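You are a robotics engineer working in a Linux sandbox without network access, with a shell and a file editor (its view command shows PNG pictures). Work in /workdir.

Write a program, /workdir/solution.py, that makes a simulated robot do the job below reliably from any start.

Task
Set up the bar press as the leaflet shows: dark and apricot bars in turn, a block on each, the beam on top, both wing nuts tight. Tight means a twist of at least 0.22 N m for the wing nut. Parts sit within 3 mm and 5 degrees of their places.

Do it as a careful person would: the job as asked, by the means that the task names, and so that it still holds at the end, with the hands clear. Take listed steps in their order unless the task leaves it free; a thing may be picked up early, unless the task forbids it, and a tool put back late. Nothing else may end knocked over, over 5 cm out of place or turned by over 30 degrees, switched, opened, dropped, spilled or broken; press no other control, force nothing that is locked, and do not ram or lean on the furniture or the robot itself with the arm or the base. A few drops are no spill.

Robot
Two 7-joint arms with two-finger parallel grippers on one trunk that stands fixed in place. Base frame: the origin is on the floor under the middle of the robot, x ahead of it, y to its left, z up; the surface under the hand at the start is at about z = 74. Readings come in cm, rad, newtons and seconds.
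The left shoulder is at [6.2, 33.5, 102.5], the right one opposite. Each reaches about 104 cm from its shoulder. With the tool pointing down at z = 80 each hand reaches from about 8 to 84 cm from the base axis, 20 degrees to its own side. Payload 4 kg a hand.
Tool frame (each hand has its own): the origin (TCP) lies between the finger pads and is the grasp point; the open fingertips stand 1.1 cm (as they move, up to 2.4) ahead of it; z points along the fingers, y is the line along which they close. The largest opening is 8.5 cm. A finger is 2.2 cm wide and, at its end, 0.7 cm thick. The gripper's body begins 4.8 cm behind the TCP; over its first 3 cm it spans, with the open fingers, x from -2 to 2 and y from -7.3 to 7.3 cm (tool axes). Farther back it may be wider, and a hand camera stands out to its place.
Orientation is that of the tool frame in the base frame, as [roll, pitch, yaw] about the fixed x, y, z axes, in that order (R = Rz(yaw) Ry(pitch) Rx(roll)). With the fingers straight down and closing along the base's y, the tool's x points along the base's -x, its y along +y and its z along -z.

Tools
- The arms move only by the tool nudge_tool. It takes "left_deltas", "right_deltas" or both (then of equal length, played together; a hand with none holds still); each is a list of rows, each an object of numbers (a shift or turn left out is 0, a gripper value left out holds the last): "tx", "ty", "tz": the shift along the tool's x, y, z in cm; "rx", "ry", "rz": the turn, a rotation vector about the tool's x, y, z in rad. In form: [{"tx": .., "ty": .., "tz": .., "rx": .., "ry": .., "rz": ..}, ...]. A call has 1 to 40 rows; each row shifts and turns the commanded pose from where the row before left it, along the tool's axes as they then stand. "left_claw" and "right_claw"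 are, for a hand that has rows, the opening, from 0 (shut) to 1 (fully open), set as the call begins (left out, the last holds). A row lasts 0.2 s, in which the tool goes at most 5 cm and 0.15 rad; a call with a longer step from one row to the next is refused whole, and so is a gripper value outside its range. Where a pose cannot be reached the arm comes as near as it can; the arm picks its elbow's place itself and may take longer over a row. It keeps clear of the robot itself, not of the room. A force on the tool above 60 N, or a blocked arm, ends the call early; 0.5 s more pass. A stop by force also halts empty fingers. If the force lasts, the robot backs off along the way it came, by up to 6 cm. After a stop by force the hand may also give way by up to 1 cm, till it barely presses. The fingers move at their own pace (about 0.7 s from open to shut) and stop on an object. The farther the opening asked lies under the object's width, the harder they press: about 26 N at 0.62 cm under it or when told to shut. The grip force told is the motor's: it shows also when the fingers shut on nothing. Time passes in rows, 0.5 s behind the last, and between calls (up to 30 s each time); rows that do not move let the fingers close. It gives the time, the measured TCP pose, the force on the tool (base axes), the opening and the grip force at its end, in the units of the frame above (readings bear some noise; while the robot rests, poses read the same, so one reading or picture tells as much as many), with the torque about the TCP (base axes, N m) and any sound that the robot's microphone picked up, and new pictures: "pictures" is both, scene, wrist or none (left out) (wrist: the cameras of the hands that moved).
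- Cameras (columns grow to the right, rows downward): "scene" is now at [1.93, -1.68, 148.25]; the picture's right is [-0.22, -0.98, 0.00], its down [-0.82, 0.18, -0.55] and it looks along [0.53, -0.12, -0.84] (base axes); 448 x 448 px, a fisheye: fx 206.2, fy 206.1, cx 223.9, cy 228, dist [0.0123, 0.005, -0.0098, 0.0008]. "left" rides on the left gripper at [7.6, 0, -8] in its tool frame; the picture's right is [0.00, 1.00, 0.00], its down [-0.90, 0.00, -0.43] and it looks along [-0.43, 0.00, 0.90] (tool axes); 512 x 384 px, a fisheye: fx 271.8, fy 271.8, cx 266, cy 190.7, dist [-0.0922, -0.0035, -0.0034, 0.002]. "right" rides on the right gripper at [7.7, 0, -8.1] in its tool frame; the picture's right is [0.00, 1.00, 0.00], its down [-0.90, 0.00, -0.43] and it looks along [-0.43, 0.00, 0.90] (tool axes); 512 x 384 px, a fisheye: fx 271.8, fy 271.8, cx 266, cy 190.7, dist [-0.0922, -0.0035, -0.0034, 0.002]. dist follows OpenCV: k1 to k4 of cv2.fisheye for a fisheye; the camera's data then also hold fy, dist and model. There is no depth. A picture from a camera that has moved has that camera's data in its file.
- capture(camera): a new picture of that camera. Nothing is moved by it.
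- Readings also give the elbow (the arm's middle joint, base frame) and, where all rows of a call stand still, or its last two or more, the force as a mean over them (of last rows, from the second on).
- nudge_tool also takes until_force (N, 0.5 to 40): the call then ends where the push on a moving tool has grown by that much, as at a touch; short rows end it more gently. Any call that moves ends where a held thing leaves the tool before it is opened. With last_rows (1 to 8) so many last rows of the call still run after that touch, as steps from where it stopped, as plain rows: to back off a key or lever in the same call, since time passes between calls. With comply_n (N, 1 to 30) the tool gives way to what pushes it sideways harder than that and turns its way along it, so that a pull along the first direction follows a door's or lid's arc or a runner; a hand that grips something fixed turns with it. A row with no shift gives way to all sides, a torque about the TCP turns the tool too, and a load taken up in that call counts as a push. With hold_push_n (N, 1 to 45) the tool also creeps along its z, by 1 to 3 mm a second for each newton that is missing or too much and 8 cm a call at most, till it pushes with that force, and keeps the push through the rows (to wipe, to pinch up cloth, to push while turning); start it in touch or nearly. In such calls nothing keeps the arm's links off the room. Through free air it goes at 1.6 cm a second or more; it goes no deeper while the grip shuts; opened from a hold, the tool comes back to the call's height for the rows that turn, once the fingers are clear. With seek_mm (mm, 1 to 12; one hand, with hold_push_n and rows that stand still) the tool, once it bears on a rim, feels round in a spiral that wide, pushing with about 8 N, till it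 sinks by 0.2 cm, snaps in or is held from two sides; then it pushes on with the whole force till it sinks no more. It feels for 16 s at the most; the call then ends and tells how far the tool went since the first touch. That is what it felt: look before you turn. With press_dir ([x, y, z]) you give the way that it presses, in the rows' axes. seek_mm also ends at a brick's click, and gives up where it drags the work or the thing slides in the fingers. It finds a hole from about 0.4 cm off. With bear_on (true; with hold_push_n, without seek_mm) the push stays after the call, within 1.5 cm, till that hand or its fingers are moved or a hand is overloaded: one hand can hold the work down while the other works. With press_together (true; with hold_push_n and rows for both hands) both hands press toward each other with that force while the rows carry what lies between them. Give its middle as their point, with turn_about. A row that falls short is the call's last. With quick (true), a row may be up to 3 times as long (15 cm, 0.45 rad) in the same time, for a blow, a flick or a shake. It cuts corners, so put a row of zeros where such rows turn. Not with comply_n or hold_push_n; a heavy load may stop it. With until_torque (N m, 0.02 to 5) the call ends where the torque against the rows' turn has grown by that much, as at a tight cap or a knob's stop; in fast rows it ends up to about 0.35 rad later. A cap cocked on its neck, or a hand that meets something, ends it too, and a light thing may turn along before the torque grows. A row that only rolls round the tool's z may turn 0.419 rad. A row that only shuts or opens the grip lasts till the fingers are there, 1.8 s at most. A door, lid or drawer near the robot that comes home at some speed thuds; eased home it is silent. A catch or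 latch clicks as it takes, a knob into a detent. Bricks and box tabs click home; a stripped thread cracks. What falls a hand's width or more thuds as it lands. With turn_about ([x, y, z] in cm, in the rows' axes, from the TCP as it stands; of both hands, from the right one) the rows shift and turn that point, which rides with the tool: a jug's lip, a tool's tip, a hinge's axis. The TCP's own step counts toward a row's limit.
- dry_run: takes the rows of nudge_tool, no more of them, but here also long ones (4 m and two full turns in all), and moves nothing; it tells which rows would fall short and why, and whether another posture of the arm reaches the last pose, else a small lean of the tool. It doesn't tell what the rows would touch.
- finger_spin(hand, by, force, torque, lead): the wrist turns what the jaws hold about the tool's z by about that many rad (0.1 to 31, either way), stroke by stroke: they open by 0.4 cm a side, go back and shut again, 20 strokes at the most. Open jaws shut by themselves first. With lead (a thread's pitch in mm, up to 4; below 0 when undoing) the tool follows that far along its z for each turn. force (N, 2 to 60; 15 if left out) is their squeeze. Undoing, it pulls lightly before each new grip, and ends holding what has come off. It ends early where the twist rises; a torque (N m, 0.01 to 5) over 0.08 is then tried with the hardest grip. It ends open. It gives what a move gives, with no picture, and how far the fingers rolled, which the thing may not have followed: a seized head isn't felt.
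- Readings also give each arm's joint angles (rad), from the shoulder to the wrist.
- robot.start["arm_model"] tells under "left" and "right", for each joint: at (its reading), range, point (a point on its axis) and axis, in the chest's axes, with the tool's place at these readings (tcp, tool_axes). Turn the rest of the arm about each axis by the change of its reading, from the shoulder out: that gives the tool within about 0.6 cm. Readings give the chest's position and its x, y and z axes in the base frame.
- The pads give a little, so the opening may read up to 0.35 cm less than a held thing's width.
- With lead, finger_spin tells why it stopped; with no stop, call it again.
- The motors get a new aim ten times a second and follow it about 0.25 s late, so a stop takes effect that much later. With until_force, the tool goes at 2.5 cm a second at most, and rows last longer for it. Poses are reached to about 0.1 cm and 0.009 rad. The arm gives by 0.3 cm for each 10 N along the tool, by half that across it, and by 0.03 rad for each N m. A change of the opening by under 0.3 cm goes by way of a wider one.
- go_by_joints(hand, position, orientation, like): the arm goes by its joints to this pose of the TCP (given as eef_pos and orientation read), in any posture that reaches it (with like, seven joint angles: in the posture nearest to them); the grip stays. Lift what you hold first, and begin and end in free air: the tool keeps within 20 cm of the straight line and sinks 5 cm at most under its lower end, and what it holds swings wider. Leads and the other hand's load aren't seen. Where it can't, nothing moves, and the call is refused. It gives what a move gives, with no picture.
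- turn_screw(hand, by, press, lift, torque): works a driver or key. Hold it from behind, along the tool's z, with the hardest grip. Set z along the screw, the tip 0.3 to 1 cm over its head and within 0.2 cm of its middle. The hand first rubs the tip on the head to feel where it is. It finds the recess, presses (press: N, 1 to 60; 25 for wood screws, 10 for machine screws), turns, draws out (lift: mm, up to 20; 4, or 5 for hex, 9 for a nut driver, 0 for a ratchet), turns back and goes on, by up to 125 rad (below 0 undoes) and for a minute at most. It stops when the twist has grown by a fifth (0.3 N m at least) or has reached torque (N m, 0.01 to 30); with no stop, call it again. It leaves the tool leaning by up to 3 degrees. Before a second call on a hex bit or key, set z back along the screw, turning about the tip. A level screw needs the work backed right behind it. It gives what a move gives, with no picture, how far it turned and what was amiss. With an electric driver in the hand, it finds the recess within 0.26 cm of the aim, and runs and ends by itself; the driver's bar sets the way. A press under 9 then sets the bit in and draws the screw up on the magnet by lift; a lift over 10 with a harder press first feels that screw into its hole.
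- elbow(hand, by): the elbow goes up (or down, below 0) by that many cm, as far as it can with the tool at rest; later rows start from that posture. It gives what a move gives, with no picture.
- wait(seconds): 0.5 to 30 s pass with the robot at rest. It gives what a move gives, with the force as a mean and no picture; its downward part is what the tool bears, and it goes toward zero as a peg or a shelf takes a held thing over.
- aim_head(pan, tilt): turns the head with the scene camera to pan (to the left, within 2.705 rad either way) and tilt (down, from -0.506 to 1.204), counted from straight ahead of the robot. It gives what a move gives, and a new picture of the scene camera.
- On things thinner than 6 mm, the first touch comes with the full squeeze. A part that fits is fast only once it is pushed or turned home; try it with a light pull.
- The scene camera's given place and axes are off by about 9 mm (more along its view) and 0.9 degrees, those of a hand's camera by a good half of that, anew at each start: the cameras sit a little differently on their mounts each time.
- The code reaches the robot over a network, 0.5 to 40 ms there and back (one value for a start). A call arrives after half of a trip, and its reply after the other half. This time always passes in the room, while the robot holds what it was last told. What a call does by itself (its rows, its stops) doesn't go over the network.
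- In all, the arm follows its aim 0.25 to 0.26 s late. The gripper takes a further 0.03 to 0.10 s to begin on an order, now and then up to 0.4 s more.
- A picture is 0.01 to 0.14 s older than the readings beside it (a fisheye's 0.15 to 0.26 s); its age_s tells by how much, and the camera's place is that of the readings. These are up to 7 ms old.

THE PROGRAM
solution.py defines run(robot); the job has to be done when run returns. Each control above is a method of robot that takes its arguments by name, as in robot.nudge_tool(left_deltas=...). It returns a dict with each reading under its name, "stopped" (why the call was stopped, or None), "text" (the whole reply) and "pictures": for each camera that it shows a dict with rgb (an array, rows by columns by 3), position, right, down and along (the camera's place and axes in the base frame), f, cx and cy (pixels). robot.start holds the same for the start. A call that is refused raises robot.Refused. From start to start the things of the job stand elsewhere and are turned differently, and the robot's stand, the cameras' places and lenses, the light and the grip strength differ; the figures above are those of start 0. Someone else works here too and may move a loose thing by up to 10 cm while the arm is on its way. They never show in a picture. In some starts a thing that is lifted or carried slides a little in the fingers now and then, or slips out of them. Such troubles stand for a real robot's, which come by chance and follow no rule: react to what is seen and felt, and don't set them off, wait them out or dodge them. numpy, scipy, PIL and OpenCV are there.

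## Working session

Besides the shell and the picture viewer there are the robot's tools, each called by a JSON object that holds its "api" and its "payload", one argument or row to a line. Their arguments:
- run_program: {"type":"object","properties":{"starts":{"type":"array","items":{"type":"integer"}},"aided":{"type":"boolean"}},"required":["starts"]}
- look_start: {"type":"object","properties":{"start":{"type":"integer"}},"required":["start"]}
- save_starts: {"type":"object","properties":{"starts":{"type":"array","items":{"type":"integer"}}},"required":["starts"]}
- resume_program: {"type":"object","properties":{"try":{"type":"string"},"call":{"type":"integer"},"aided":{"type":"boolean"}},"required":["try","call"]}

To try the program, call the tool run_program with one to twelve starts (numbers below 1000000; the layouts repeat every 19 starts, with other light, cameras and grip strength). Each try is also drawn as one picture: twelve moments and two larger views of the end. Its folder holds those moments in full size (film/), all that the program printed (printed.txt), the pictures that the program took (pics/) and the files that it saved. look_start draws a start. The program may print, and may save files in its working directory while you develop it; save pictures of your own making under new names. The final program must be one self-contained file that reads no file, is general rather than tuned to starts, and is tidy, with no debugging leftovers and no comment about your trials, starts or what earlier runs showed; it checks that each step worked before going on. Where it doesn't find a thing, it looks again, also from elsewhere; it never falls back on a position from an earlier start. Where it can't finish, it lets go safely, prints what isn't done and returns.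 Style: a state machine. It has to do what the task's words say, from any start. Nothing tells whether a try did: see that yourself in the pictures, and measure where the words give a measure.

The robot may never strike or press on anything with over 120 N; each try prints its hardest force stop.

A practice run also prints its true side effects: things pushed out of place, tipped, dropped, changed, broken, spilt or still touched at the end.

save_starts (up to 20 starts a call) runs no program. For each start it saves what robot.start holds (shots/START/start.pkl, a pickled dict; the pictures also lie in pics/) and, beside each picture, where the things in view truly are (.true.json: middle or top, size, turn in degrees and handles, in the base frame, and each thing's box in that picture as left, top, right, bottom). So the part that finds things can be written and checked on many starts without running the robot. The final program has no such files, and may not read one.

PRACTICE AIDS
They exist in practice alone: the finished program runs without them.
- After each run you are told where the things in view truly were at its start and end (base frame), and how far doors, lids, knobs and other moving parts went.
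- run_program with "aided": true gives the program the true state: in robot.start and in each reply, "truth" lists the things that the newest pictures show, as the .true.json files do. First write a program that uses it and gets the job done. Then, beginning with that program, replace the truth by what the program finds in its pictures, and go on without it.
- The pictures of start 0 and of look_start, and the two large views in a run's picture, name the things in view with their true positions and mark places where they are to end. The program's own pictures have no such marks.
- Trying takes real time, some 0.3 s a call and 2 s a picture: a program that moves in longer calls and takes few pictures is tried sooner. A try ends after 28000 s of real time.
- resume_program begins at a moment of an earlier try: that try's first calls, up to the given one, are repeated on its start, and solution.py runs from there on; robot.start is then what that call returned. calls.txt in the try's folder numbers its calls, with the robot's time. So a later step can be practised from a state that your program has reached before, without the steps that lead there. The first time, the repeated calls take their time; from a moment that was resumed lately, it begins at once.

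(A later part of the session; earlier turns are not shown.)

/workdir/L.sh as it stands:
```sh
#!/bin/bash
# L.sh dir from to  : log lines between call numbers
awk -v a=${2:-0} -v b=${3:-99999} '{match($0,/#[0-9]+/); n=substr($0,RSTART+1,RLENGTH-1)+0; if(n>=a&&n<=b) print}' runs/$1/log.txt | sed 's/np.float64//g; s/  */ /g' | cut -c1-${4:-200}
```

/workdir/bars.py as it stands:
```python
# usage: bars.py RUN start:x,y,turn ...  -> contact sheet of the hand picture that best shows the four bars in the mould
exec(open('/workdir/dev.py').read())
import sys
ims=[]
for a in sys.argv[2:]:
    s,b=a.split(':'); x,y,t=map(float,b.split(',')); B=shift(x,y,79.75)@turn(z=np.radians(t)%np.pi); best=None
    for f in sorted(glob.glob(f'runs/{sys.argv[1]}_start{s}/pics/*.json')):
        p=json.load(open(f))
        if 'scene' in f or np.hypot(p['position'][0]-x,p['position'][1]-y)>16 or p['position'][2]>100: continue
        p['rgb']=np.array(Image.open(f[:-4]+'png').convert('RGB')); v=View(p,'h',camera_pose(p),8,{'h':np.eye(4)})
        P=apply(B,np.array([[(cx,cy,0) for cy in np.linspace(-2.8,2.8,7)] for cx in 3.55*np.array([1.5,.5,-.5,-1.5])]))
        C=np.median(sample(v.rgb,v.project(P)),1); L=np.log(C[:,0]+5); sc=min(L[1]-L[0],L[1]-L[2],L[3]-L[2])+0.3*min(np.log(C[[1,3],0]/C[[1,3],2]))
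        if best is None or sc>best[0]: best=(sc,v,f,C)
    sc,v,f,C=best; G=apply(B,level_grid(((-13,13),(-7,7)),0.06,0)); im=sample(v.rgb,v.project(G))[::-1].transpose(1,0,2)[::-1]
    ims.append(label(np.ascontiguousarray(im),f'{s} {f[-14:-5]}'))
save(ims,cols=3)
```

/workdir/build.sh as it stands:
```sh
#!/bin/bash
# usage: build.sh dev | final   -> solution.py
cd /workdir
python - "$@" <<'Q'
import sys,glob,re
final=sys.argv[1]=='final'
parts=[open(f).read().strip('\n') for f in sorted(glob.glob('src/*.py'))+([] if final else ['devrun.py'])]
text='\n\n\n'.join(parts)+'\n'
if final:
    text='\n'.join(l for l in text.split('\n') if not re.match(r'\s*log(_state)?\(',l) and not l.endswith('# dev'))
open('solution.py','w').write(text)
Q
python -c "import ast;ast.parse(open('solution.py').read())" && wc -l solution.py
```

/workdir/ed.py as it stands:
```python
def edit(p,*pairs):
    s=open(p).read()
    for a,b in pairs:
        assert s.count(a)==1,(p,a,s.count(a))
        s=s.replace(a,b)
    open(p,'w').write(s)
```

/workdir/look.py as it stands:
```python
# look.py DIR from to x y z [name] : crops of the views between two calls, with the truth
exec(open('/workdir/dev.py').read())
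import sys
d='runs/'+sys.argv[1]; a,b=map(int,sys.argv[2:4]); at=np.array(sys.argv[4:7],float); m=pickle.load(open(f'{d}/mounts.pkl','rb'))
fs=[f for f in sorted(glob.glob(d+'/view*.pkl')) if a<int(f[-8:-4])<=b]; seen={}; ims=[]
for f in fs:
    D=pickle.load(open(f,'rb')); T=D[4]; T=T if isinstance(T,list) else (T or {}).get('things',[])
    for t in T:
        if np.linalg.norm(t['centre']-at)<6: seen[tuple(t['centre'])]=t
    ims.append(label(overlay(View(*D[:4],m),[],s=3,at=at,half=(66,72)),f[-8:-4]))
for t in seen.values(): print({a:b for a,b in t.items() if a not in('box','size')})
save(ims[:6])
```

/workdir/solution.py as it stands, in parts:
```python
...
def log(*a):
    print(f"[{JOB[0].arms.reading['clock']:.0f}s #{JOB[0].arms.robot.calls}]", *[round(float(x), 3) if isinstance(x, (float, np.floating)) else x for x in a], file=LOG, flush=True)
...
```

View /workdir/v/a.png

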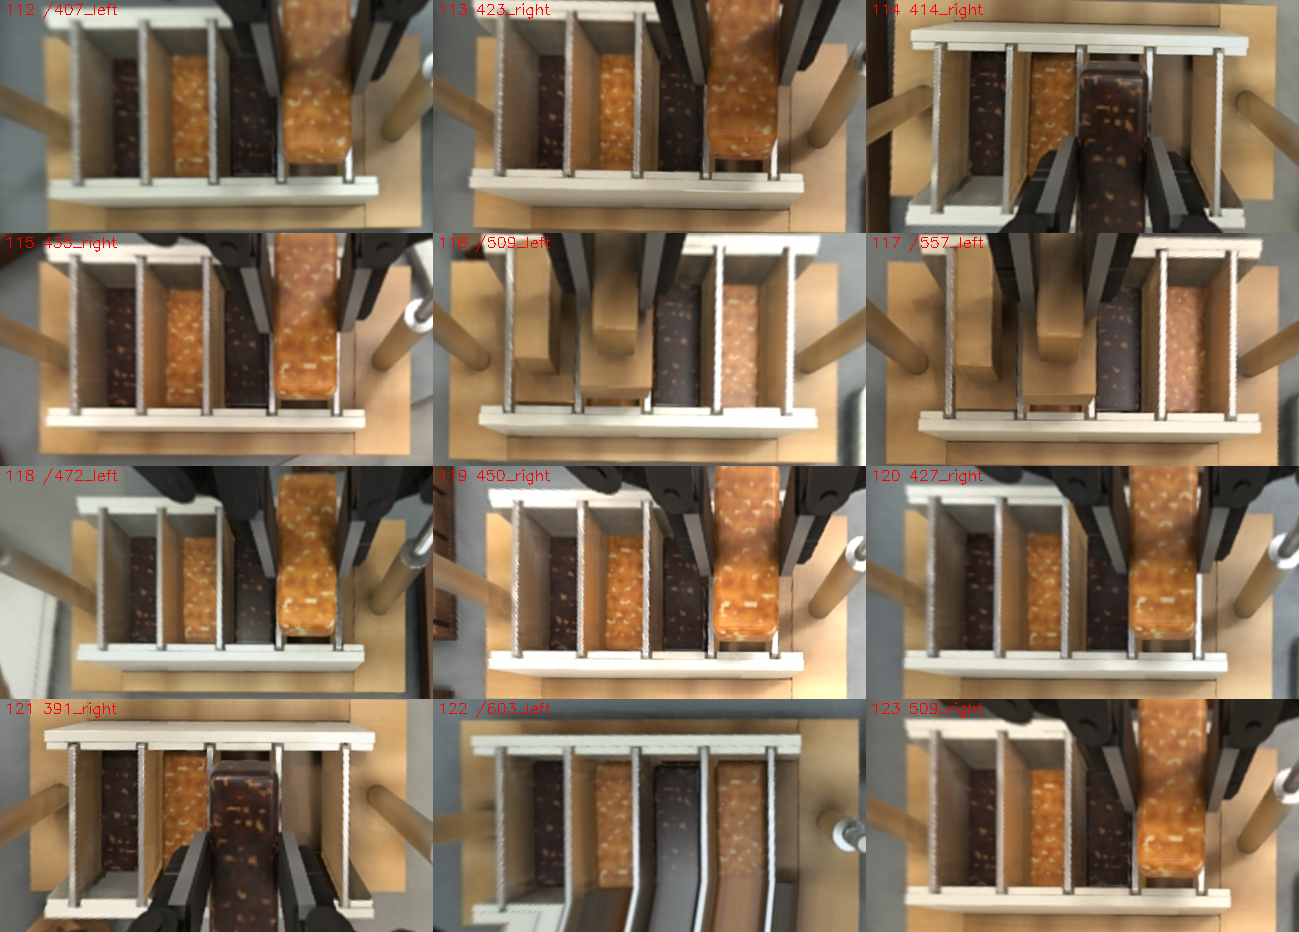

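{"api": "run_program", "payload": {
  "starts": [84,81,82,91,92,93],
  "aided": true
}}

```text
start 84: the program ran to its end; ended at 525 s after 300 calls; force stops 0; side effects: none; picture: runs/043_start84/film.png
truly, at the start (base frame, cm): press base middle [41.8, 6.0, 80.7], turned -90.0 degrees; side wall middle [46.4, 31.0, 78.1], turned -90.0 degrees; side wall middle [51.2, 31.0, 78.1], turned -90.0 degrees; cross plate middle [26.0, 28.5, 77.6], turned -90.0 degrees; cross plate middle [29.4, 28.5, 77.6], turned -90.0 degrees; cross plate middle [32.8, 28.5, 77.6], turned -90.0 degrees; cross plate middle [36.2, 28.5, 77.6], turned -90.0 degrees; cross plate middle [39.6, 28.5, 77.6], turned -90.0 degrees; dark bar middle [58.5, -21.4, 75.0], turned -160.0 degrees; press block middle [35.2, -10.1, 77.2], turned -85.0 degrees; apricot bar middle [54.4, 4.6, 76.4], turned 48.0 degrees; press block middle [37.7, -29.9, 77.2], turned 147.0 degrees; dark bar middle [48.3, -18.7, 76.8], turned -90.0 degrees; press block middle [26.8, -28.7, 77.2], turned -46.0 degrees; apricot bar middle [52.5, -39.6, 75.5], turned 93.0 degrees; press block middle [23.6, -12.5, 77.2], turned -5.0 degrees
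truly, at the end (base frame, cm): press base middle [41.8, 6.0, 80.7], turned -90.0 degrees; side wall middle [46.4, 6.0, 79.0], turned -90.0 degrees; side wall middle [37.3, 5.9, 79.0], turned 90.0 degrees; cross plate middle [26.1, 28.5, 77.6], turned -90.0 degrees; cross plate middle [29.5, 28.5, 77.6], turned -90.0 degrees; cross plate middle [32.9, 28.5, 77.6], turned -90.0 degrees; cross plate middle [41.8, 13.1, 79.6], turned 0.0 degrees; cross plate middle [41.8, 9.5, 79.6], turned 0.0 degrees; dark bar middle [58.5, -21.4, 75.0], turned -160.0 degrees; press block middle [41.7, 11.3, 81.6], turned -89.0 degrees; apricot bar middle [54.4, 4.6, 76.4], turned 48.0 degrees; press block middle [37.7, -29.9, 77.2], turned 147.0 degrees; dark bar middle [42.0, 11.3, 78.8], turned -90.0 degrees; press block middle [26.8, -28.7, 77.2], turned -46.0 degrees; apricot bar middle [52.5, -39.6, 75.5], turned 93.0 degrees; press block middle [23.6, -12.5, 77.2], turned -5.0 degrees
Setback in align: the dark bar has slipped out of the fingers.
Setback in align: the block has slipped out of the fingers.
The press is set up and both wing nuts are tight.

start 81: the program ran to its end; ended at 604 s after 318 calls; force stops 0; side effects: press nut0 is still touched; picture: runs/043_start81/film.png
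truly, at the start (base frame, cm): press base middle [39.8, 3.3, 80.7], turned -91.0 degrees; side wall middle [47.8, 26.2, 78.1], turned -92.0 degrees; side wall middle [52.6, 26.1, 78.1], turned -92.0 degrees; cross plate middle [27.3, 24.3, 77.6], turned -92.0 degrees; cross plate middle [30.7, 24.2, 77.6], turned -92.0 degrees; cross plate middle [34.1, 24.1, 77.6], turned -92.0 degrees; cross plate middle [37.5, 24.0, 77.6], turned -92.0 degrees; cross plate middle [40.9, 23.9, 77.6], turned -92.0 degrees; dark bar middle [58.6, -11.7, 75.0], turned -5.0 degrees; press block middle [36.0, -17.0, 77.2], turned -92.0 degrees; apricot bar middle [48.4, -25.5, 76.8], turned 38.0 degrees; press block middle [35.5, -22.0, 77.2], turned 81.0 degrees; dark bar middle [45.8, -42.2, 75.6], turned -92.0 degrees; press block middle [31.5, -43.1, 76.6], turned -141.0 degrees; apricot bar middle [49.2, -17.6, 76.8], turned -95.0 degrees; press block middle [29.7, -32.3, 77.2], turned 85.0 degrees
truly, at the end (base frame, cm): press base middle [39.8, 3.3, 80.7], turned -91.0 degrees; side wall middle [47.8, 26.2, 78.1], turned -92.0 degrees; side wall middle [52.6, 26.1, 78.1], turned -92.0 degrees; cross plate middle [27.3, 24.3, 77.6], turned -92.0 degrees; cross plate middle [30.7, 24.2, 77.6], turned -92.0 degrees; cross plate middle [34.1, 24.1, 77.6], turned -92.0 degrees; cross plate middle [37.5, 24.0, 77.6], turned -92.0 degrees; cross plate middle [40.9, 23.9, 77.6], turned -92.0 degrees; dark bar middle [58.6, -11.7, 75.0], turned -5.0 degrees; press block middle [36.0, -17.0, 77.2], turned -92.0 degrees; apricot bar middle [48.4, -25.5, 76.8], turned 38.0 degrees; press block middle [35.5, -22.0, 77.2], turned 81.0 degrees; dark bar middle [45.8, -42.2, 75.6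], turned -92.0 degrees; press block middle [31.5, -43.1, 76.6], turned -141.0 degrees; apricot bar middle [49.2, -17.6, 76.8], turned -95.0 degrees; press block middle [29.7, -32.3, 77.2], turned 85.0 degrees
Setback in align: the beam has slipped out of the fingers.
Setback in insert: the beam met the press too early.
Setback in insert: the beam met the press too early.
Setback in align: the nut has slipped out of the fingers.
A wing nut is tight at 0.35 N m.
The press is set up and both wing nuts are tight.

start 82: the program ran to its end; ended at 406 s after 208 calls; force stops 0; side effects: none; picture: runs/043_start82/film.png
truly, at the start (base frame, cm): press base middle [46.1, 2.6, 80.7], turned -91.0 degrees; side wall middle [51.1, 27.5, 78.1], turned -91.0 degrees; side wall middle [55.9, 27.5, 78.1], turned -91.0 degrees; cross plate middle [30.6, 25.3, 77.6], turned -91.0 degrees; cross plate middle [34.0, 25.3, 77.6], turned -91.0 degrees; cross plate middle [37.4, 25.2, 77.6], turned -91.0 degrees; cross plate middle [40.8, 25.2, 77.6], turned -91.0 degrees; cross plate middle [44.2, 25.1, 77.6], turned -91.0 degrees; dark bar middle [30.3, -31.3, 76.4], turned 105.0 degrees; press block middle [49.0, -45.0, 75.8], turned 54.0 degrees; apricot bar middle [58.2, -6.0, 76.4], turned 79.0 degrees; press block middle [31.5, -42.6, 75.8], turned -89.0 degrees; dark bar middle [54.2, -26.0, 76.8], turned 143.0 degrees; press block middle [41.2, -25.7, 77.2], turned 43.0 degrees; apricot bar middle [64.1, -31.9, 75.0], turned 64.0 degrees; press block middle [38.1, -16.4, 77.2], turned 127.0 degrees
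truly, at the end (base frame, cm): press base middle [46.1, 2.6, 80.7], turned -91.0 degrees; side wall middle [41.6, 2.7, 79.0], turned 89.0 degrees; side wall middle [50.6, 2.6, 79.0], turned -91.0 degrees; cross plate middle [30.6, 25.3, 77.6], turned -91.0 degrees; cross plate middle [34.0, 25.3, 77.6], turned -91.0 degrees; cross plate middle [37.4, 25.2, 77.6], turned -91.0 degrees; cross plate middle [40.8, 25.2, 77.6], turned -91.0 degrees; cross plate middle [44.3, 25.1, 77.6], turned -91.0 degrees; dark bar middle [30.3, -31.3, 76.4], turned 105.0 degrees; press block middle [49.0, -45.0, 75.8], turned 54.0 degrees; apricot bar middle [58.2, -6.0, 76.4], turned 79.0 degrees; press block middle [31.5, -42.6, 75.8], turned -89.0 degrees; dark bar middle [54.2, -26.0, 76.8], turned 143.0 degrees; press block middle [41.2, -25.7, 77.2], turned 43.0 degrees; apricot bar middle [64.1, -31.9, 75.0], turned 64.0 degrees; press block middle [38.1, -16.4, 77.2], turned 127.0 degrees
Setback in align: the wall has slipped out of the fingers.
Setback in align: the wall has slipped out of the fingers.
The press is set up and both wing nuts are tight.

start 91: the program ran to its end; ended at 695 s after 364 calls; force stops 0; side effects: press plate4 is still touched; picture: runs/043_start91/film.png
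truly, at the start (base frame, cm): press base middle [46.8, -4.0, 80.7], turned -90.0 degrees; side wall middle [51.4, 21.0, 78.1], turned -90.0 degrees; side wall middle [56.2, 21.0, 78.1], turned -90.0 degrees; cross plate middle [31.0, 18.5, 77.6], turned -90.0 degrees; cross plate middle [34.4, 18.5, 77.6], turned -90.0 degrees; cross plate middle [37.8, 18.5, 77.6], turned -90.0 degrees; cross plate middle [41.2, 18.5, 77.6], turned -90.0 degrees; cross plate middle [44.6, 18.5, 77.6], turned -90.0 degrees; dark bar middle [56.9, -1.7, 76.4], turned 176.0 degrees; press block middle [42.9, -23.6, 77.2], turned 15.0 degrees; apricot bar middle [58.1, -15.1, 76.4], turned 27.0 degrees; press block middle [27.9, -41.2, 77.2], turned -144.0 degrees; dark bar middle [42.8, -44.1, 76.4], turned 140.0 degrees; press block middle [40.8, -34.5, 77.2], turned -90.0 degrees; apricot bar middle [63.7, -33.7, 75.7], turned 75.0 degrees; press block middle [26.0, -13.3, 77.2], turned 11.0 degrees
truly, at the end (base frame, cm): press base middle [46.8, -4.0, 80.7], turned -90.0 degrees; side wall middle [51.3, -4.0, 79.0], turned -90.0 degrees; side wall middle [42.3, -3.9, 79.0], turned 90.0 degrees; cross plate middle [31.0, 19.5, 77.6], turned -90.0 degrees; cross plate middle [34.4, 18.8, 77.6], turned -91.0 degrees; cross plate middle [37.8, 18.5, 77.6], turned -90.0 degrees; cross plate middle [46.8, -3.9, 79.6], turned 0.0 degrees; cross plate middle [15.5, 7.0, 74.1], turned -102.0 degrees; dark bar middle [56.9, -1.7, 76.4], turned 176.0 degrees; press block middle [42.9, -23.6, 77.2], turned 15.0 degrees; apricot bar middle [58.1, -15.1, 76.4], turned 27.0 degrees; press block middle [27.9, -41.2, 77.2], turned -144.0 degrees; dark bar middle [42.8, -44.1, 76.4],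 turned 140.0 degrees; press block middle [40.8, -34.5, 77.2], turned -90.0 degrees; apricot bar middle [63.7, -33.7, 75.7], turned 75.0 degrees; press block middle [26.0, -13.3, 77.2], turned 11.0 degrees
Setback in align: the wall has slipped out of the fingers.
Setback in align: the left arm was stopped in row 23 (left hand): the held thing left the tool; the commanded pose is now the measured one.
Setback in align: the wall has slipped out of the fingers.
Setback in align: the plate has slipped out of the fingers.
The press is set up and both wing nuts are tight.

start 92: the program ran to its end; ended at 683 s after 377 calls; force stops 0; side effects: none; picture: runs/043_start92/film.png
truly, at the start (base frame, cm): press base middle [46.8, 6.0, 80.7], turned -90.0 degrees; side wall middle [51.4, 31.0, 78.1], turned -90.0 degrees; side wall middle [56.2, 31.0, 78.1], turned -90.0 degrees; cross plate middle [31.0, 28.5, 77.6], turned -90.0 degrees; cross plate middle [34.4, 28.5, 77.6], turned -90.0 degrees; cross plate middle [37.8, 28.5, 77.6], turned -90.0 degrees; cross plate middle [41.2, 28.5, 77.6], turned -90.0 degrees; cross plate middle [44.6, 28.5, 77.6], turned -90.0 degrees; dark bar middle [59.9, 12.2, 76.4], turned 131.0 degrees; press block middle [40.8, -12.5, 77.2], turned -90.0 degrees; apricot bar middle [58.3, 2.3, 76.4], turned 177.0 degrees; press block middle [40.8, -18.5, 77.2], turned -90.0 degrees; dark bar middle [64.3, -24.3, 75.0], turned 33.0 degrees; press block middle [40.8, -24.5, 77.2], turned -90.0 degrees; apricot bar middle [34.0, -39.7, 75.0], turned 85.0 degrees; press block middle [26.5, -13.3, 77.2], turned -15.0 degrees
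truly, at the end (base frame, cm): press base middle [46.8, 6.0, 80.7], turned -90.0 degrees; side wall middle [51.3, 6.0, 79.0], turned -90.0 degrees; side wall middle [42.3, 6.0, 79.0], turned 90.0 degrees; cross plate middle [30.9, 28.5, 77.6], turned -90.0 degrees; cross plate middle [34.3, 28.5, 77.6], turned -90.0 degrees; cross plate middle [37.7, 28.5, 77.6], turned -90.0 degrees; cross plate middle [46.8, 13.1, 79.6], turned 0.0 degrees; cross plate middle [46.9, 9.5, 79.6], turned 0.0 degrees; dark bar middle [47.0, 11.2, 78.8], turned -90.0 degrees; press block middle [40.8, -12.5, 77.2], turned -90.0 degrees; apricot bar middle [58.3, 2.3, 76.4], turned 177.0 degrees; press block middle [40.8, -18.5, 77.2], turned -90.0 degrees; dark bar middle [64.3, -24.3, 75.0], turned 33.0 degrees; press block middle [40.8, -24.5, 77.2], turned -90.0 degrees; apricot bar middle [34.0, -39.7, 75.0], turned 85.0 degrees; press block middle [26.5, -13.3, 77.2], turned -15.0 degrees
Setback in align: the wall has slipped out of the fingers.
Setback in align: the wall has slipped out of the fingers.
Setback in align: the dark bar has slipped out of the fingers.
The press is set up and both wing nuts are tight.

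start 93: the program ran to its end; ended at 652 s after 368 calls; force stops 0; side effects: none; picture: runs/043_start93/film.png
truly, at the start (base frame, cm): press base middle [46.8, 2.1, 80.7], turned -89.0 degrees; side wall middle [51.2, 27.1, 78.1], turned -89.0 degrees; side wall middle [56.0, 27.2, 78.1], turned -89.0 degrees; cross plate middle [30.8, 24.4, 77.6], turned -89.0 degrees; cross plate middle [34.2, 24.5, 77.6], turned -89.0 degrees; cross plate middle [37.6, 24.5, 77.6], turned -89.0 degrees; cross plate middle [41.0, 24.5, 77.6], turned -89.0 degrees; cross plate middle [44.4, 24.6, 77.6], turned -89.0 degrees; dark bar middle [38.4, -42.1, 75.8], turned -63.0 degrees; press block middle [47.5, -44.3, 75.8], turned 19.0 degrees; apricot bar middle [29.8, -17.1, 76.4], turned -158.0 degrees; press block middle [59.8, -8.0, 77.2], turned -98.0 degrees; dark bar middle [64.3, -27.6, 75.0], turned 149.0 degrees; press block middle [42.0, -16.4, 77.2], turned 156.0 degrees; apricot bar middle [51.6, -26.6, 76.8], turned -16.0 degrees; press block middle [37.7, -31.3, 77.2], turned -95.0 degrees
truly, at the end (base frame, cm): press base middle [46.8, 2.1, 80.7], turned -89.0 degrees; side wall middle [42.3, 2.0, 79.0], turned 91.0 degrees; side wall middle [51.3, 2.2, 79.0], turned -89.0 degrees; cross plate middle [30.5, 24.4, 77.6], turned -90.0 degrees; cross plate middle [34.0, 24.5, 77.6], turned -90.0 degrees; cross plate middle [37.4, 24.5, 77.6], turned -90.0 degrees; cross plate middle [46.7, 2.1, 79.6], turned 1.0 degrees; cross plate middle [46.7, 5.7, 79.6], turned 1.0 degrees; dark bar middle [38.4, -42.1, 75.8], turned -63.0 degrees; press block middle [47.5, -44.3, 75.8], turned 19.0 degrees; apricot bar middle [29.8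, -17.1, 76.4], turned -158.0 degrees; press block middle [59.8, -8.0, 77.2], turned -98.0 degrees; dark bar middle [64.3, -27.6, 75.0], turned 149.0 degrees; press block middle [42.0, -16.4, 77.2], turned 156.0 degrees; apricot bar middle [46.8, 3.9, 78.8], turned -89.0 degrees; press block middle [37.7, -31.3, 77.2], turned -95.0 degrees
Setback in align: the wall has slipped out of the fingers.
Setback in align: the wall has slipped out of the fingers.
Setback in align: the apricot bar has slipped out of the fingers.
The press is set up and both wing nuts are tight.
```

```bash
cd /workdir; for s in 82 81 84 91; do echo == $s; awk '/INJECT p/{c=1} c' runs/043_start$s/log.txt | grep "INJECT\|locate\|plan\|at grip\|closed\|put off\|SETBACK\|dragged\|examined\|settled\|entered" | sed 's/  */ /g' | cut -c1-150 | head -24; done
```

```text
== 82
[304s #157] INJECT p
[326s #165] SETBACK align the wall has slipped out of the fingers
[358s #181] locate wall 0 [(6, 1.55, 0.89, 2.2, 0.0, 0.0, [11.6, -1.0, 76.2]), (1, 1.55, 0.89, 2.21, 0.0, 0.0, [11.6, -1.0, 76.2]), (10, 1.55, 0.89, 2
[358s #181] plan fit right 1.0 0.984 at [11.59 -0.98 76.22] tilt 0.0 grip [ 0.21 -0. 5.01] [-0.12 0. -0.99]
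[372s #187] at grip [-0.07 0.09 0.04] [-0.7 0.4 0.8] 
[373s #188] closed [-0.08 0.08 0.03] [0.4 0.1 0.5] 0.96 33.7
[388s #197] settled (0, 0) [-2.88 0.49 17.51] [ 1. 54. -3.] [ 0.59 0.31 -1.8 ] False 0.96
[389s #198] entered [-2.29 0.71 9.91] [ 0. 52. -1.] [-0.81 0.59 -0.5 ] False 0.96
== 81
[119s #56] INJECT p
[132s #63] SETBACK align the beam has slipped out of the fingers
[155s #78] locate beam 1 [(1, 1.54, 0.83, 2.36, 0.0, 0.0, [12.2, -2.1, 74.7]), (3, 1.54, 0.83, 2.36, 0.0, 0.0, [12.2, -2.1, 74.7]), (2, 1.54, 0.83, 2.
[155s #78] plan fit right 2.8 2.74 at [12.18 -2.11 74.73] tilt 0.0 grip [ 0. -0. 2.81] [-0. 0. -1.]
[172s #84] at grip [-0.02 0.06 -0.11] [-0.2 0.3 1.4] 
[173s #85] closed [-0.02 0.07 -0.14] [-0.2 -0.2 0.3] 2.93 34.1
[190s #95] settled (0, 0) [-0.23 0.16 28.77] [ 1. -1. -2.] [ 0.4 -0.19 -0.1 ] False 2.93
[191s #96] entered [-0.34 -0.15 28.37] [ 0. 3. -3.] [ 0.4 -0.09 1. ] True 2.93
[191s #96] SETBACK insert the beam met the press too early
[241s #122] examined 3 0.395 [-0. 0. 0.] [-0. 0. -0.]
[241s #122] plan fit right 2.8 0.0 at [42.01 1.56 94.51] tilt 45.756 grip [-0.02 0.05 2.94] [-0. -0. -1.]
[256s #128] settled (0, 0) [ 0.05 0.17 29.46] [1. 3. 0.] [ 0.51 -0.39 -0.6 ] False 2.86
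[257s #129] entered [-0.42 -0.2 28.56] [-2. 2. -7.] [ 0.83 -1.79 -1. ] True 2.86
[257s #129] SETBACK insert the beam met the press too early
[282s #142] examined 3 0.463 [-0.08 -0. 0.41] [-0. -0.01 0. ]
[282s #142] plan fit right 2.8 0.009 at [41.97 2. 94.2 ] tilt 46.101 grip [0.06 0.05 3.36] [ 0.01 0. -1. ]
[304s #154] settled (0, 0) [-0.31 0.09 30.16] [ 4. -0. -1.] [-0.4 -0.31 -1. ] False 2.86
[306s #155] entered [ 0.87 -0.59 24.46] [ 4. 4. -1.] [ 0.51 -0.49 0.2 ] True 2.86
[307s #157] settled (0.06, 0) [ 0.65 0. 28.77] [-6. 4. 1.] [-0.09 -0.6 0.2 ] False 2.86
[309s #158] entered [-0.21 -0.61 24.17] [-6. 3. -1.] [-0.38 -1.11 -0.3 ] True 2.86
[315s #164] settled (-0.06, 0) [-0.11 0.1 29.16] [ 4. -0. -1.] [ 0.19 0.5 -0.7 ] False 2.86
[317s #165] entered [-0.4 -0.61 23.96] [ 4. -0. 1.] [ 0.12 -1.1 -0.6 ] True 2.86
[324s #173] settled (0, 0.12) [ 0.06 0.89 29.18] [ 4. -1. -3.] [-0.11 0.5 -0.7 ] False 2.86
[326s #174] entered [ 0.68 1.9 24.98] [ 4. -2. -3.] [ 0.01 -0.8 0.6 ] True 2.86
== 84
[321s #185] INJECT p
[334s #191] SETBACK align the dark bar has slipped out of the fingers
[364s #207] locate dark bar 1 [(0, 1.47, 1.1, 1.26, 0.0, 0.77, [9.7, -0.1, 74.9]), (5, -0.96, -0.33, 1.22, 0.55, -0.01, [18.0, -10.3, 76.1]), (2, -0.9
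[364s #207] plan fit left 3.0 1.402 at [ 9.69 -0.12 74.9 ] tilt 0.0 grip [ 1.82 -0. 3.28] [-0.12 0. -0.99]
[387s #215] at grip [-0.09 0.07 0.04] [ 0.5 -0.3 0.5] 
[388s #216] closed [-0.08 0.07 0.03] [-0.6 -0.2 -0.1] 3.02 43.7
[404s #227] settled (0, 0) [-0.27 -0.13 37.03] [ 5. -0. 3.] [-0.4 0.4 -0.8] False 3.02
[405s #228] entered [ 0.83 -0.73 29.33] [ 5. -0. 3.] [-0.6 -0.7 -0.3] False 3.02
[422s #240] plan fit left 1.6 0.092 at [ 35.19 -10.14 77.2 ] tilt 0.0 grip [ 0. -0. 4.36] [-0. 0. -1.]
[432s #246] at grip [-0.04 0.07 -0.01] [-0.3 0.5 0.1] 
[434s #247] closed [-0.05 0.05 0.01] [-0.2 0.3 -0.8] 1.59 43.5
[436s #248] INJECT p
[448s #254] SETBACK align the block has slipped out of the fingers
[472s #271] locate block 1 [(4, 1.57, 0.72, 2.83, 0.18, 0.0, [11.2, 14.2, 75.8]), (1, 1.57, 0.72, 2.83, 0.18, 0.0, [11.2, 14.2, 75.8]), (3, 1.57, 0.72
[472s #271] plan fit left 1.6 2.064 at [11.21 14.2 75.84] tilt 0.0 grip [ 0.51 -0. 4.8 ] [-0.26 0. -0.97]
[492s #278] at grip [ 0.02 -0.13 0.03] [0.6 0.3 0.4] 
[493s #279] closed [ 0. -0.13 -0.01] [0. 0.6 0.9] 1.61 43.3
[510s #291] settled (0, 0) [ 0.44 -0.47 17.77] [-2. 6. 5.] [-0.2 0.8 -0. ] False 1.61
[512s #292] entered [0.83 0.22 8.47] [-2. 6. 5.] [-0.4 0. 0.3] False 1.61
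== 91
[595s #303] INJECT p
[607s #309] SETBACK align the plate has slipped out of the fingers
[637s #330] locate plate 0 [(2, 2.11, 0.97, 3.8, 0.0, 0.0, [15.5, 7.0, 74.2]), (4, 2.11, 0.97, 3.8, 0.0, 0.0, [15.5, 7.0, 74.2]), (1, 2.11, 0.97, 3.8,
[637s #330] put off
[650s #336] plan fit left 0.3 0.158 at [41.14 18.89 77.6 ] tilt 0.0 grip [-0. 0. 4.21] [ 0. 0. -1.]
[659s #342] at grip [ 0.07 -0.09 0.08] [-0.6 -0.2 -1.2] 
[660s #343] closed [ 0.06 -0.06 0.04] [-0.7 -0.4 0.3] 0.3 21.1
[677s #355] settled (0, 0) [ 0.85 0.1 37.3 ] [ 6. -3. -0.] [ 0.7 -0.5 -0.4] False 0.3
[679s #356] entered [ 0.84 -0.09 29.5 ] [ 6. -3. -0.] [-0.8 0.7 -0.3] False 0.3
```

```bash
cd /workdir; ./L.sh 043_start81 84 260 150 | grep -v "parked\|elbow\|stroke\|twist" | head -70; python look.py 043_start81 88 130 39.8 3.3 86 | head -3
```

```text
[172s #84] at grip [-0.02 0.06 -0.11] [-0.2 0.3 1.4] 
[173s #85] closed [-0.02 0.07 -0.14] [-0.2 -0.2 0.3] 2.93 34.1
[186s #91] load 0.429 [-0. 0.45 0.01] [-0. 0.01 1.95]
[186s #91] base 0.975 [-0.07 -0.04 0. ] -0.5
[190s #95] settled (0, 0) [-0.23 0.16 28.77] [ 1. -1. -2.] [ 0.4 -0.19 -0.1 ] False 2.93
[191s #96] entered [-0.34 -0.15 28.37] [ 0. 3. -3.] [ 0.4 -0.09 1. ] True 2.93
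[191s #96] SETBACK insert the beam met the press too early
[191s #96] > recover
[194s #98] > resight
[215s #110] sight base [(0.9869375907111756), (0.9898107714701602)] [array([-0.01, 0.01, 0. ]), array([-0.01, 0.03, 0. ])]
[215s #110] > examine
[241s #122] examined 3 0.395 [-0. 0. 0.] [-0. 0. -0.]
[241s #122] plan fit right 2.8 0.0 at [42.01 1.56 94.51] tilt 45.756 grip [-0.02 0.05 2.94] [-0. -0. -1.]
[255s #127] load 0.391 [0. 0.05 0.01] [ 0. -0.03 -0.48]
[255s #127] base 1.0 [-0.22 -0.04 0. ] -0.209
[256s #128] settled (0, 0) [ 0.05 0.17 29.46] [1. 3. 0.] [ 0.51 -0.39 -0.6 ] False 2.86
[257s #129] entered [-0.42 -0.2 28.56] [-2. 2. -7.] [ 0.83 -1.79 -1. ] True 2.86
[257s #129] SETBACK insert the beam met the press too early
[257s #129] > recover
[260s #131] > examine
[282s #142] examined 3 0.463 [-0.08 -0. 0.41] [-0. -0.01 0. ]
[282s #142] plan fit right 2.8 0.009 at [41.97 2. 94.2 ] tilt 46.101 grip [0.06 0.05 3.36] [ 0.01 0. -1. ]
[296s #147] load 0.906 [-0. 0.06 -0.02] [ 0. 0.13 -0.46]
[296s #147] base 0.994 [-0.05 0.13 0. ] -0.112
[304s #154] settled (0, 0) [-0.31 0.09 30.16] [ 4. -0. -1.] [-0.4 -0.31 -1. ] False 2.86
[306s #155] entered [ 0.87 -0.59 24.46] [ 4. 4. -1.] [ 0.51 -0.49 0.2 ] True 2.86
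[307s #157] settled (0.06, 0) [ 0.65 0. 28.77] [-6. 4. 1.] [-0.09 -0.6 0.2 ] False 2.86
[309s #158] entered [-0.21 -0.61 24.17] [-6. 3. -1.] [-0.38 -1.11 -0.3 ] True 2.86
[315s #164] settled (-0.06, 0) [-0.11 0.1 29.16] [ 4. -0. -1.] [ 0.19 0.5 -0.7 ] False 2.86
[317s #165] entered [-0.4 -0.61 23.96] [ 4. -0. 1.] [ 0.12 -1.1 -0.6 ] True 2.86
[319s #168] load 0.906 [-0. 0.02 -0.02] [0. 0.1 1.23]
[319s #168] base 0.981 [ 0.02 -0.01 0. ] 0.205
[324s #173] settled (0, 0.12) [ 0.06 0.89 29.18] [ 4. -1. -3.] [-0.11 0.5 -0.7 ] False 2.86
[326s #174] entered [ 0.68 1.9 24.98] [ 4. -2. -3.] [ 0.01 -0.8 0.6 ] True 2.86
[333s #181] settled (0, -0.12) [ 1.12 -1.09 29.88] [ 4. -2. -3.] [ 0.59 0.51 -0.8 ] False 2.86
[335s #182] entered [ 0.16 -1.57 22.18] [ 2. 3. -1.] [-0.29 -0.4 -0.4 ] True 2.86
[337s #183] seated [-0.01 -0.97 9.08] [ 2. -4. -5.] [-1.49 -0.82 -1.5 ] True 2.82
[344s #187] pressed -0.005
[361s #197] inspect nut left [0.85 0.87] moved by [ 0.02 -0.04 0. ]
[361s #197] plan fit left 1.75 0.533 at [ 24.61 -14.4 76.48] tilt 0.0 grip [ 0. -0. 2.71] [-0. 0. -1.]
[369s #201] hover 0.74 [-0.02 -0.05 0. ] True
[378s #208] at grip [-0.03 0.07 -0.01] [-1. 0.6 0.5] 
[380s #209] closed [-0.03 0.06 -0.03] [-0.6 -1.3 0. ] 1.8 33.3
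[382s #210] INJECT p
[393s #216] SETBACK align the nut has slipped out of the fingers
[393s #216] > recover
[394s #217] lost at [10.16 6.26 82.29]
[396s #218] > search
[412s #230] locate nut 1 [(1, 1.09, 0.7, 1.32, 0.0, 0.0, [9.7, 6.5, 75.0]), (0, 1.08, 0.69, 1.33, 0.0, 0.0, [9.7, 6.5, 75.1]), (5, 1.08, 0.68, 1.32, 0
[412s #230] put off
[439s #239] inspect nut right [0.75 0.78] moved by [-0.02 -0.14 0. ]
[439s #239] plan fit right 1.75 0.536 at [ 37.58 -32.06 76.48] tilt 0.0 grip [-0. 0. 2.71] [ 0. 0. -1.]
[447s #243] hover 0.561 [-0.02 -0. 0. ] True
[455s #249] at grip [0.01 0.07 0.03] [-0.1 -0.9 0.2] 
[456s #250] closed [0.01 0.07 0.02] [-0.6 0.3 0.3] 1.83 33.6
[462s #253] > start_nut
[467s #256] load 0.62 [-0.01 0.19 -0.01] [ 0. -0.02 -1.33]
[467s #256] base 0.915 [ 0.33 -0.5 0. ] -1.035
{'name': 'press base', 'centre': [39.8, 3.3, 80.7], 'yaw': -91.0, 'tilt': 0, 'foot_top_z': [75.4, 85.9]}
```

```bash
cd /workdir; python - <<'E'
from ed import edit
edit('bars.py',("sc=min(L[1]-L[0],L[1]-L[2],L[3]-L[2])+0.3*min(np.log(C[[1,3],0]/C[[1,3],2]))","sc=min(L[1]-L[0],L[1]-L[2],L[3]-L[2],L[3]-L[0])-abs(L[0]-L[2])+0.5*min(np.log((C[[1,3],0]+3)/(C[[1,3],1]+3)))"))
E
python bars.py 042 114:61.9,-5,179 116:56.8,11.1,-91 117:51.7,6.1,-90 121:59.1,5.6,178; ./build.sh final; python lint.py; cp solution.py v/final_044.py; rm -rf /tmp/src_bak12; cp -r src /tmp/src_bak12
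```

```text
2276 solution.py
unused ['run', '_']
undefined set()
white {'ruddy'}
bluish {'ruddy', 'light'}
busy {'warm', 'ruddy'}
long lines 13 140
```

View /workdir/v/a.png

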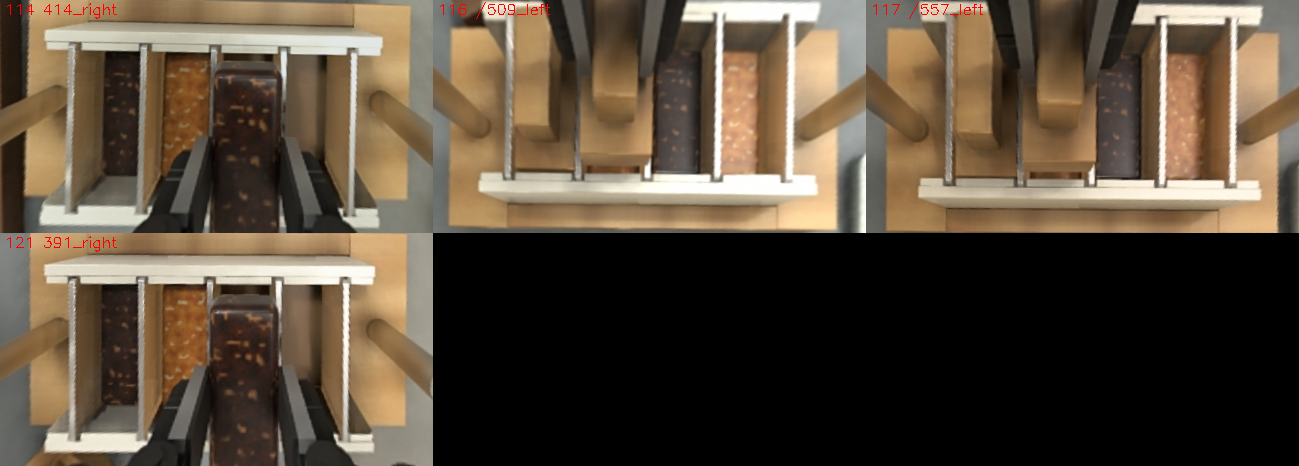

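```bash
cd /workdir && cmp solution.py v/final_044.py && wc solution.py && cat bars.py
```

```text
  2276  13520 114031 solution.py
# usage: bars.py RUN start:x,y,turn ...  -> contact sheet of the hand picture that best shows the four bars in the mould
exec(open('/workdir/dev.py').read())
import sys
ims=[]
for a in sys.argv[2:]:
    s,b=a.split(':'); x,y,t=map(float,b.split(',')); B=shift(x,y,79.75)@turn(z=np.radians(t)%np.pi); best=None
    for f in sorted(glob.glob(f'runs/{sys.argv[1]}_start{s}/pics/*.json')):
        p=json.load(open(f))
        if 'scene' in f or np.hypot(p['position'][0]-x,p['position'][1]-y)>16 or p['position'][2]>100: continue
        p['rgb']=np.array(Image.open(f[:-4]+'png').convert('RGB')); v=View(p,'h',camera_pose(p),8,{'h':np.eye(4)})
        P=apply(B,np.array([[(cx,cy,0) for cy in np.linspace(-2.8,2.8,7)] for cx in 3.55*np.array([1.5,.5,-.5,-1.5])]))
        C=np.median(sample(v.rgb,v.project(P)),1); L=np.log(C[:,0]+5); sc=min(L[1]-L[0],L[1]-L[2],L[3]-L[2],L[3]-L[0])-abs(L[0]-L[2])+0.5*min(np.log((C[[1,3],0]+3)/(C[[1,3],1]+3)))
        if best is None or sc>best[0]: best=(sc,v,f,C)
    sc,v,f,C=best; G=apply(B,level_grid(((-13,13),(-7,7)),0.06,0)); im=sample(v.rgb,v.project(G))[::-1].transpose(1,0,2)[::-1]
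    ims.append(label(np.ascontiguousarray(im),f'{s} {f[-14:-5]}'))
save(ims,cols=3)
```

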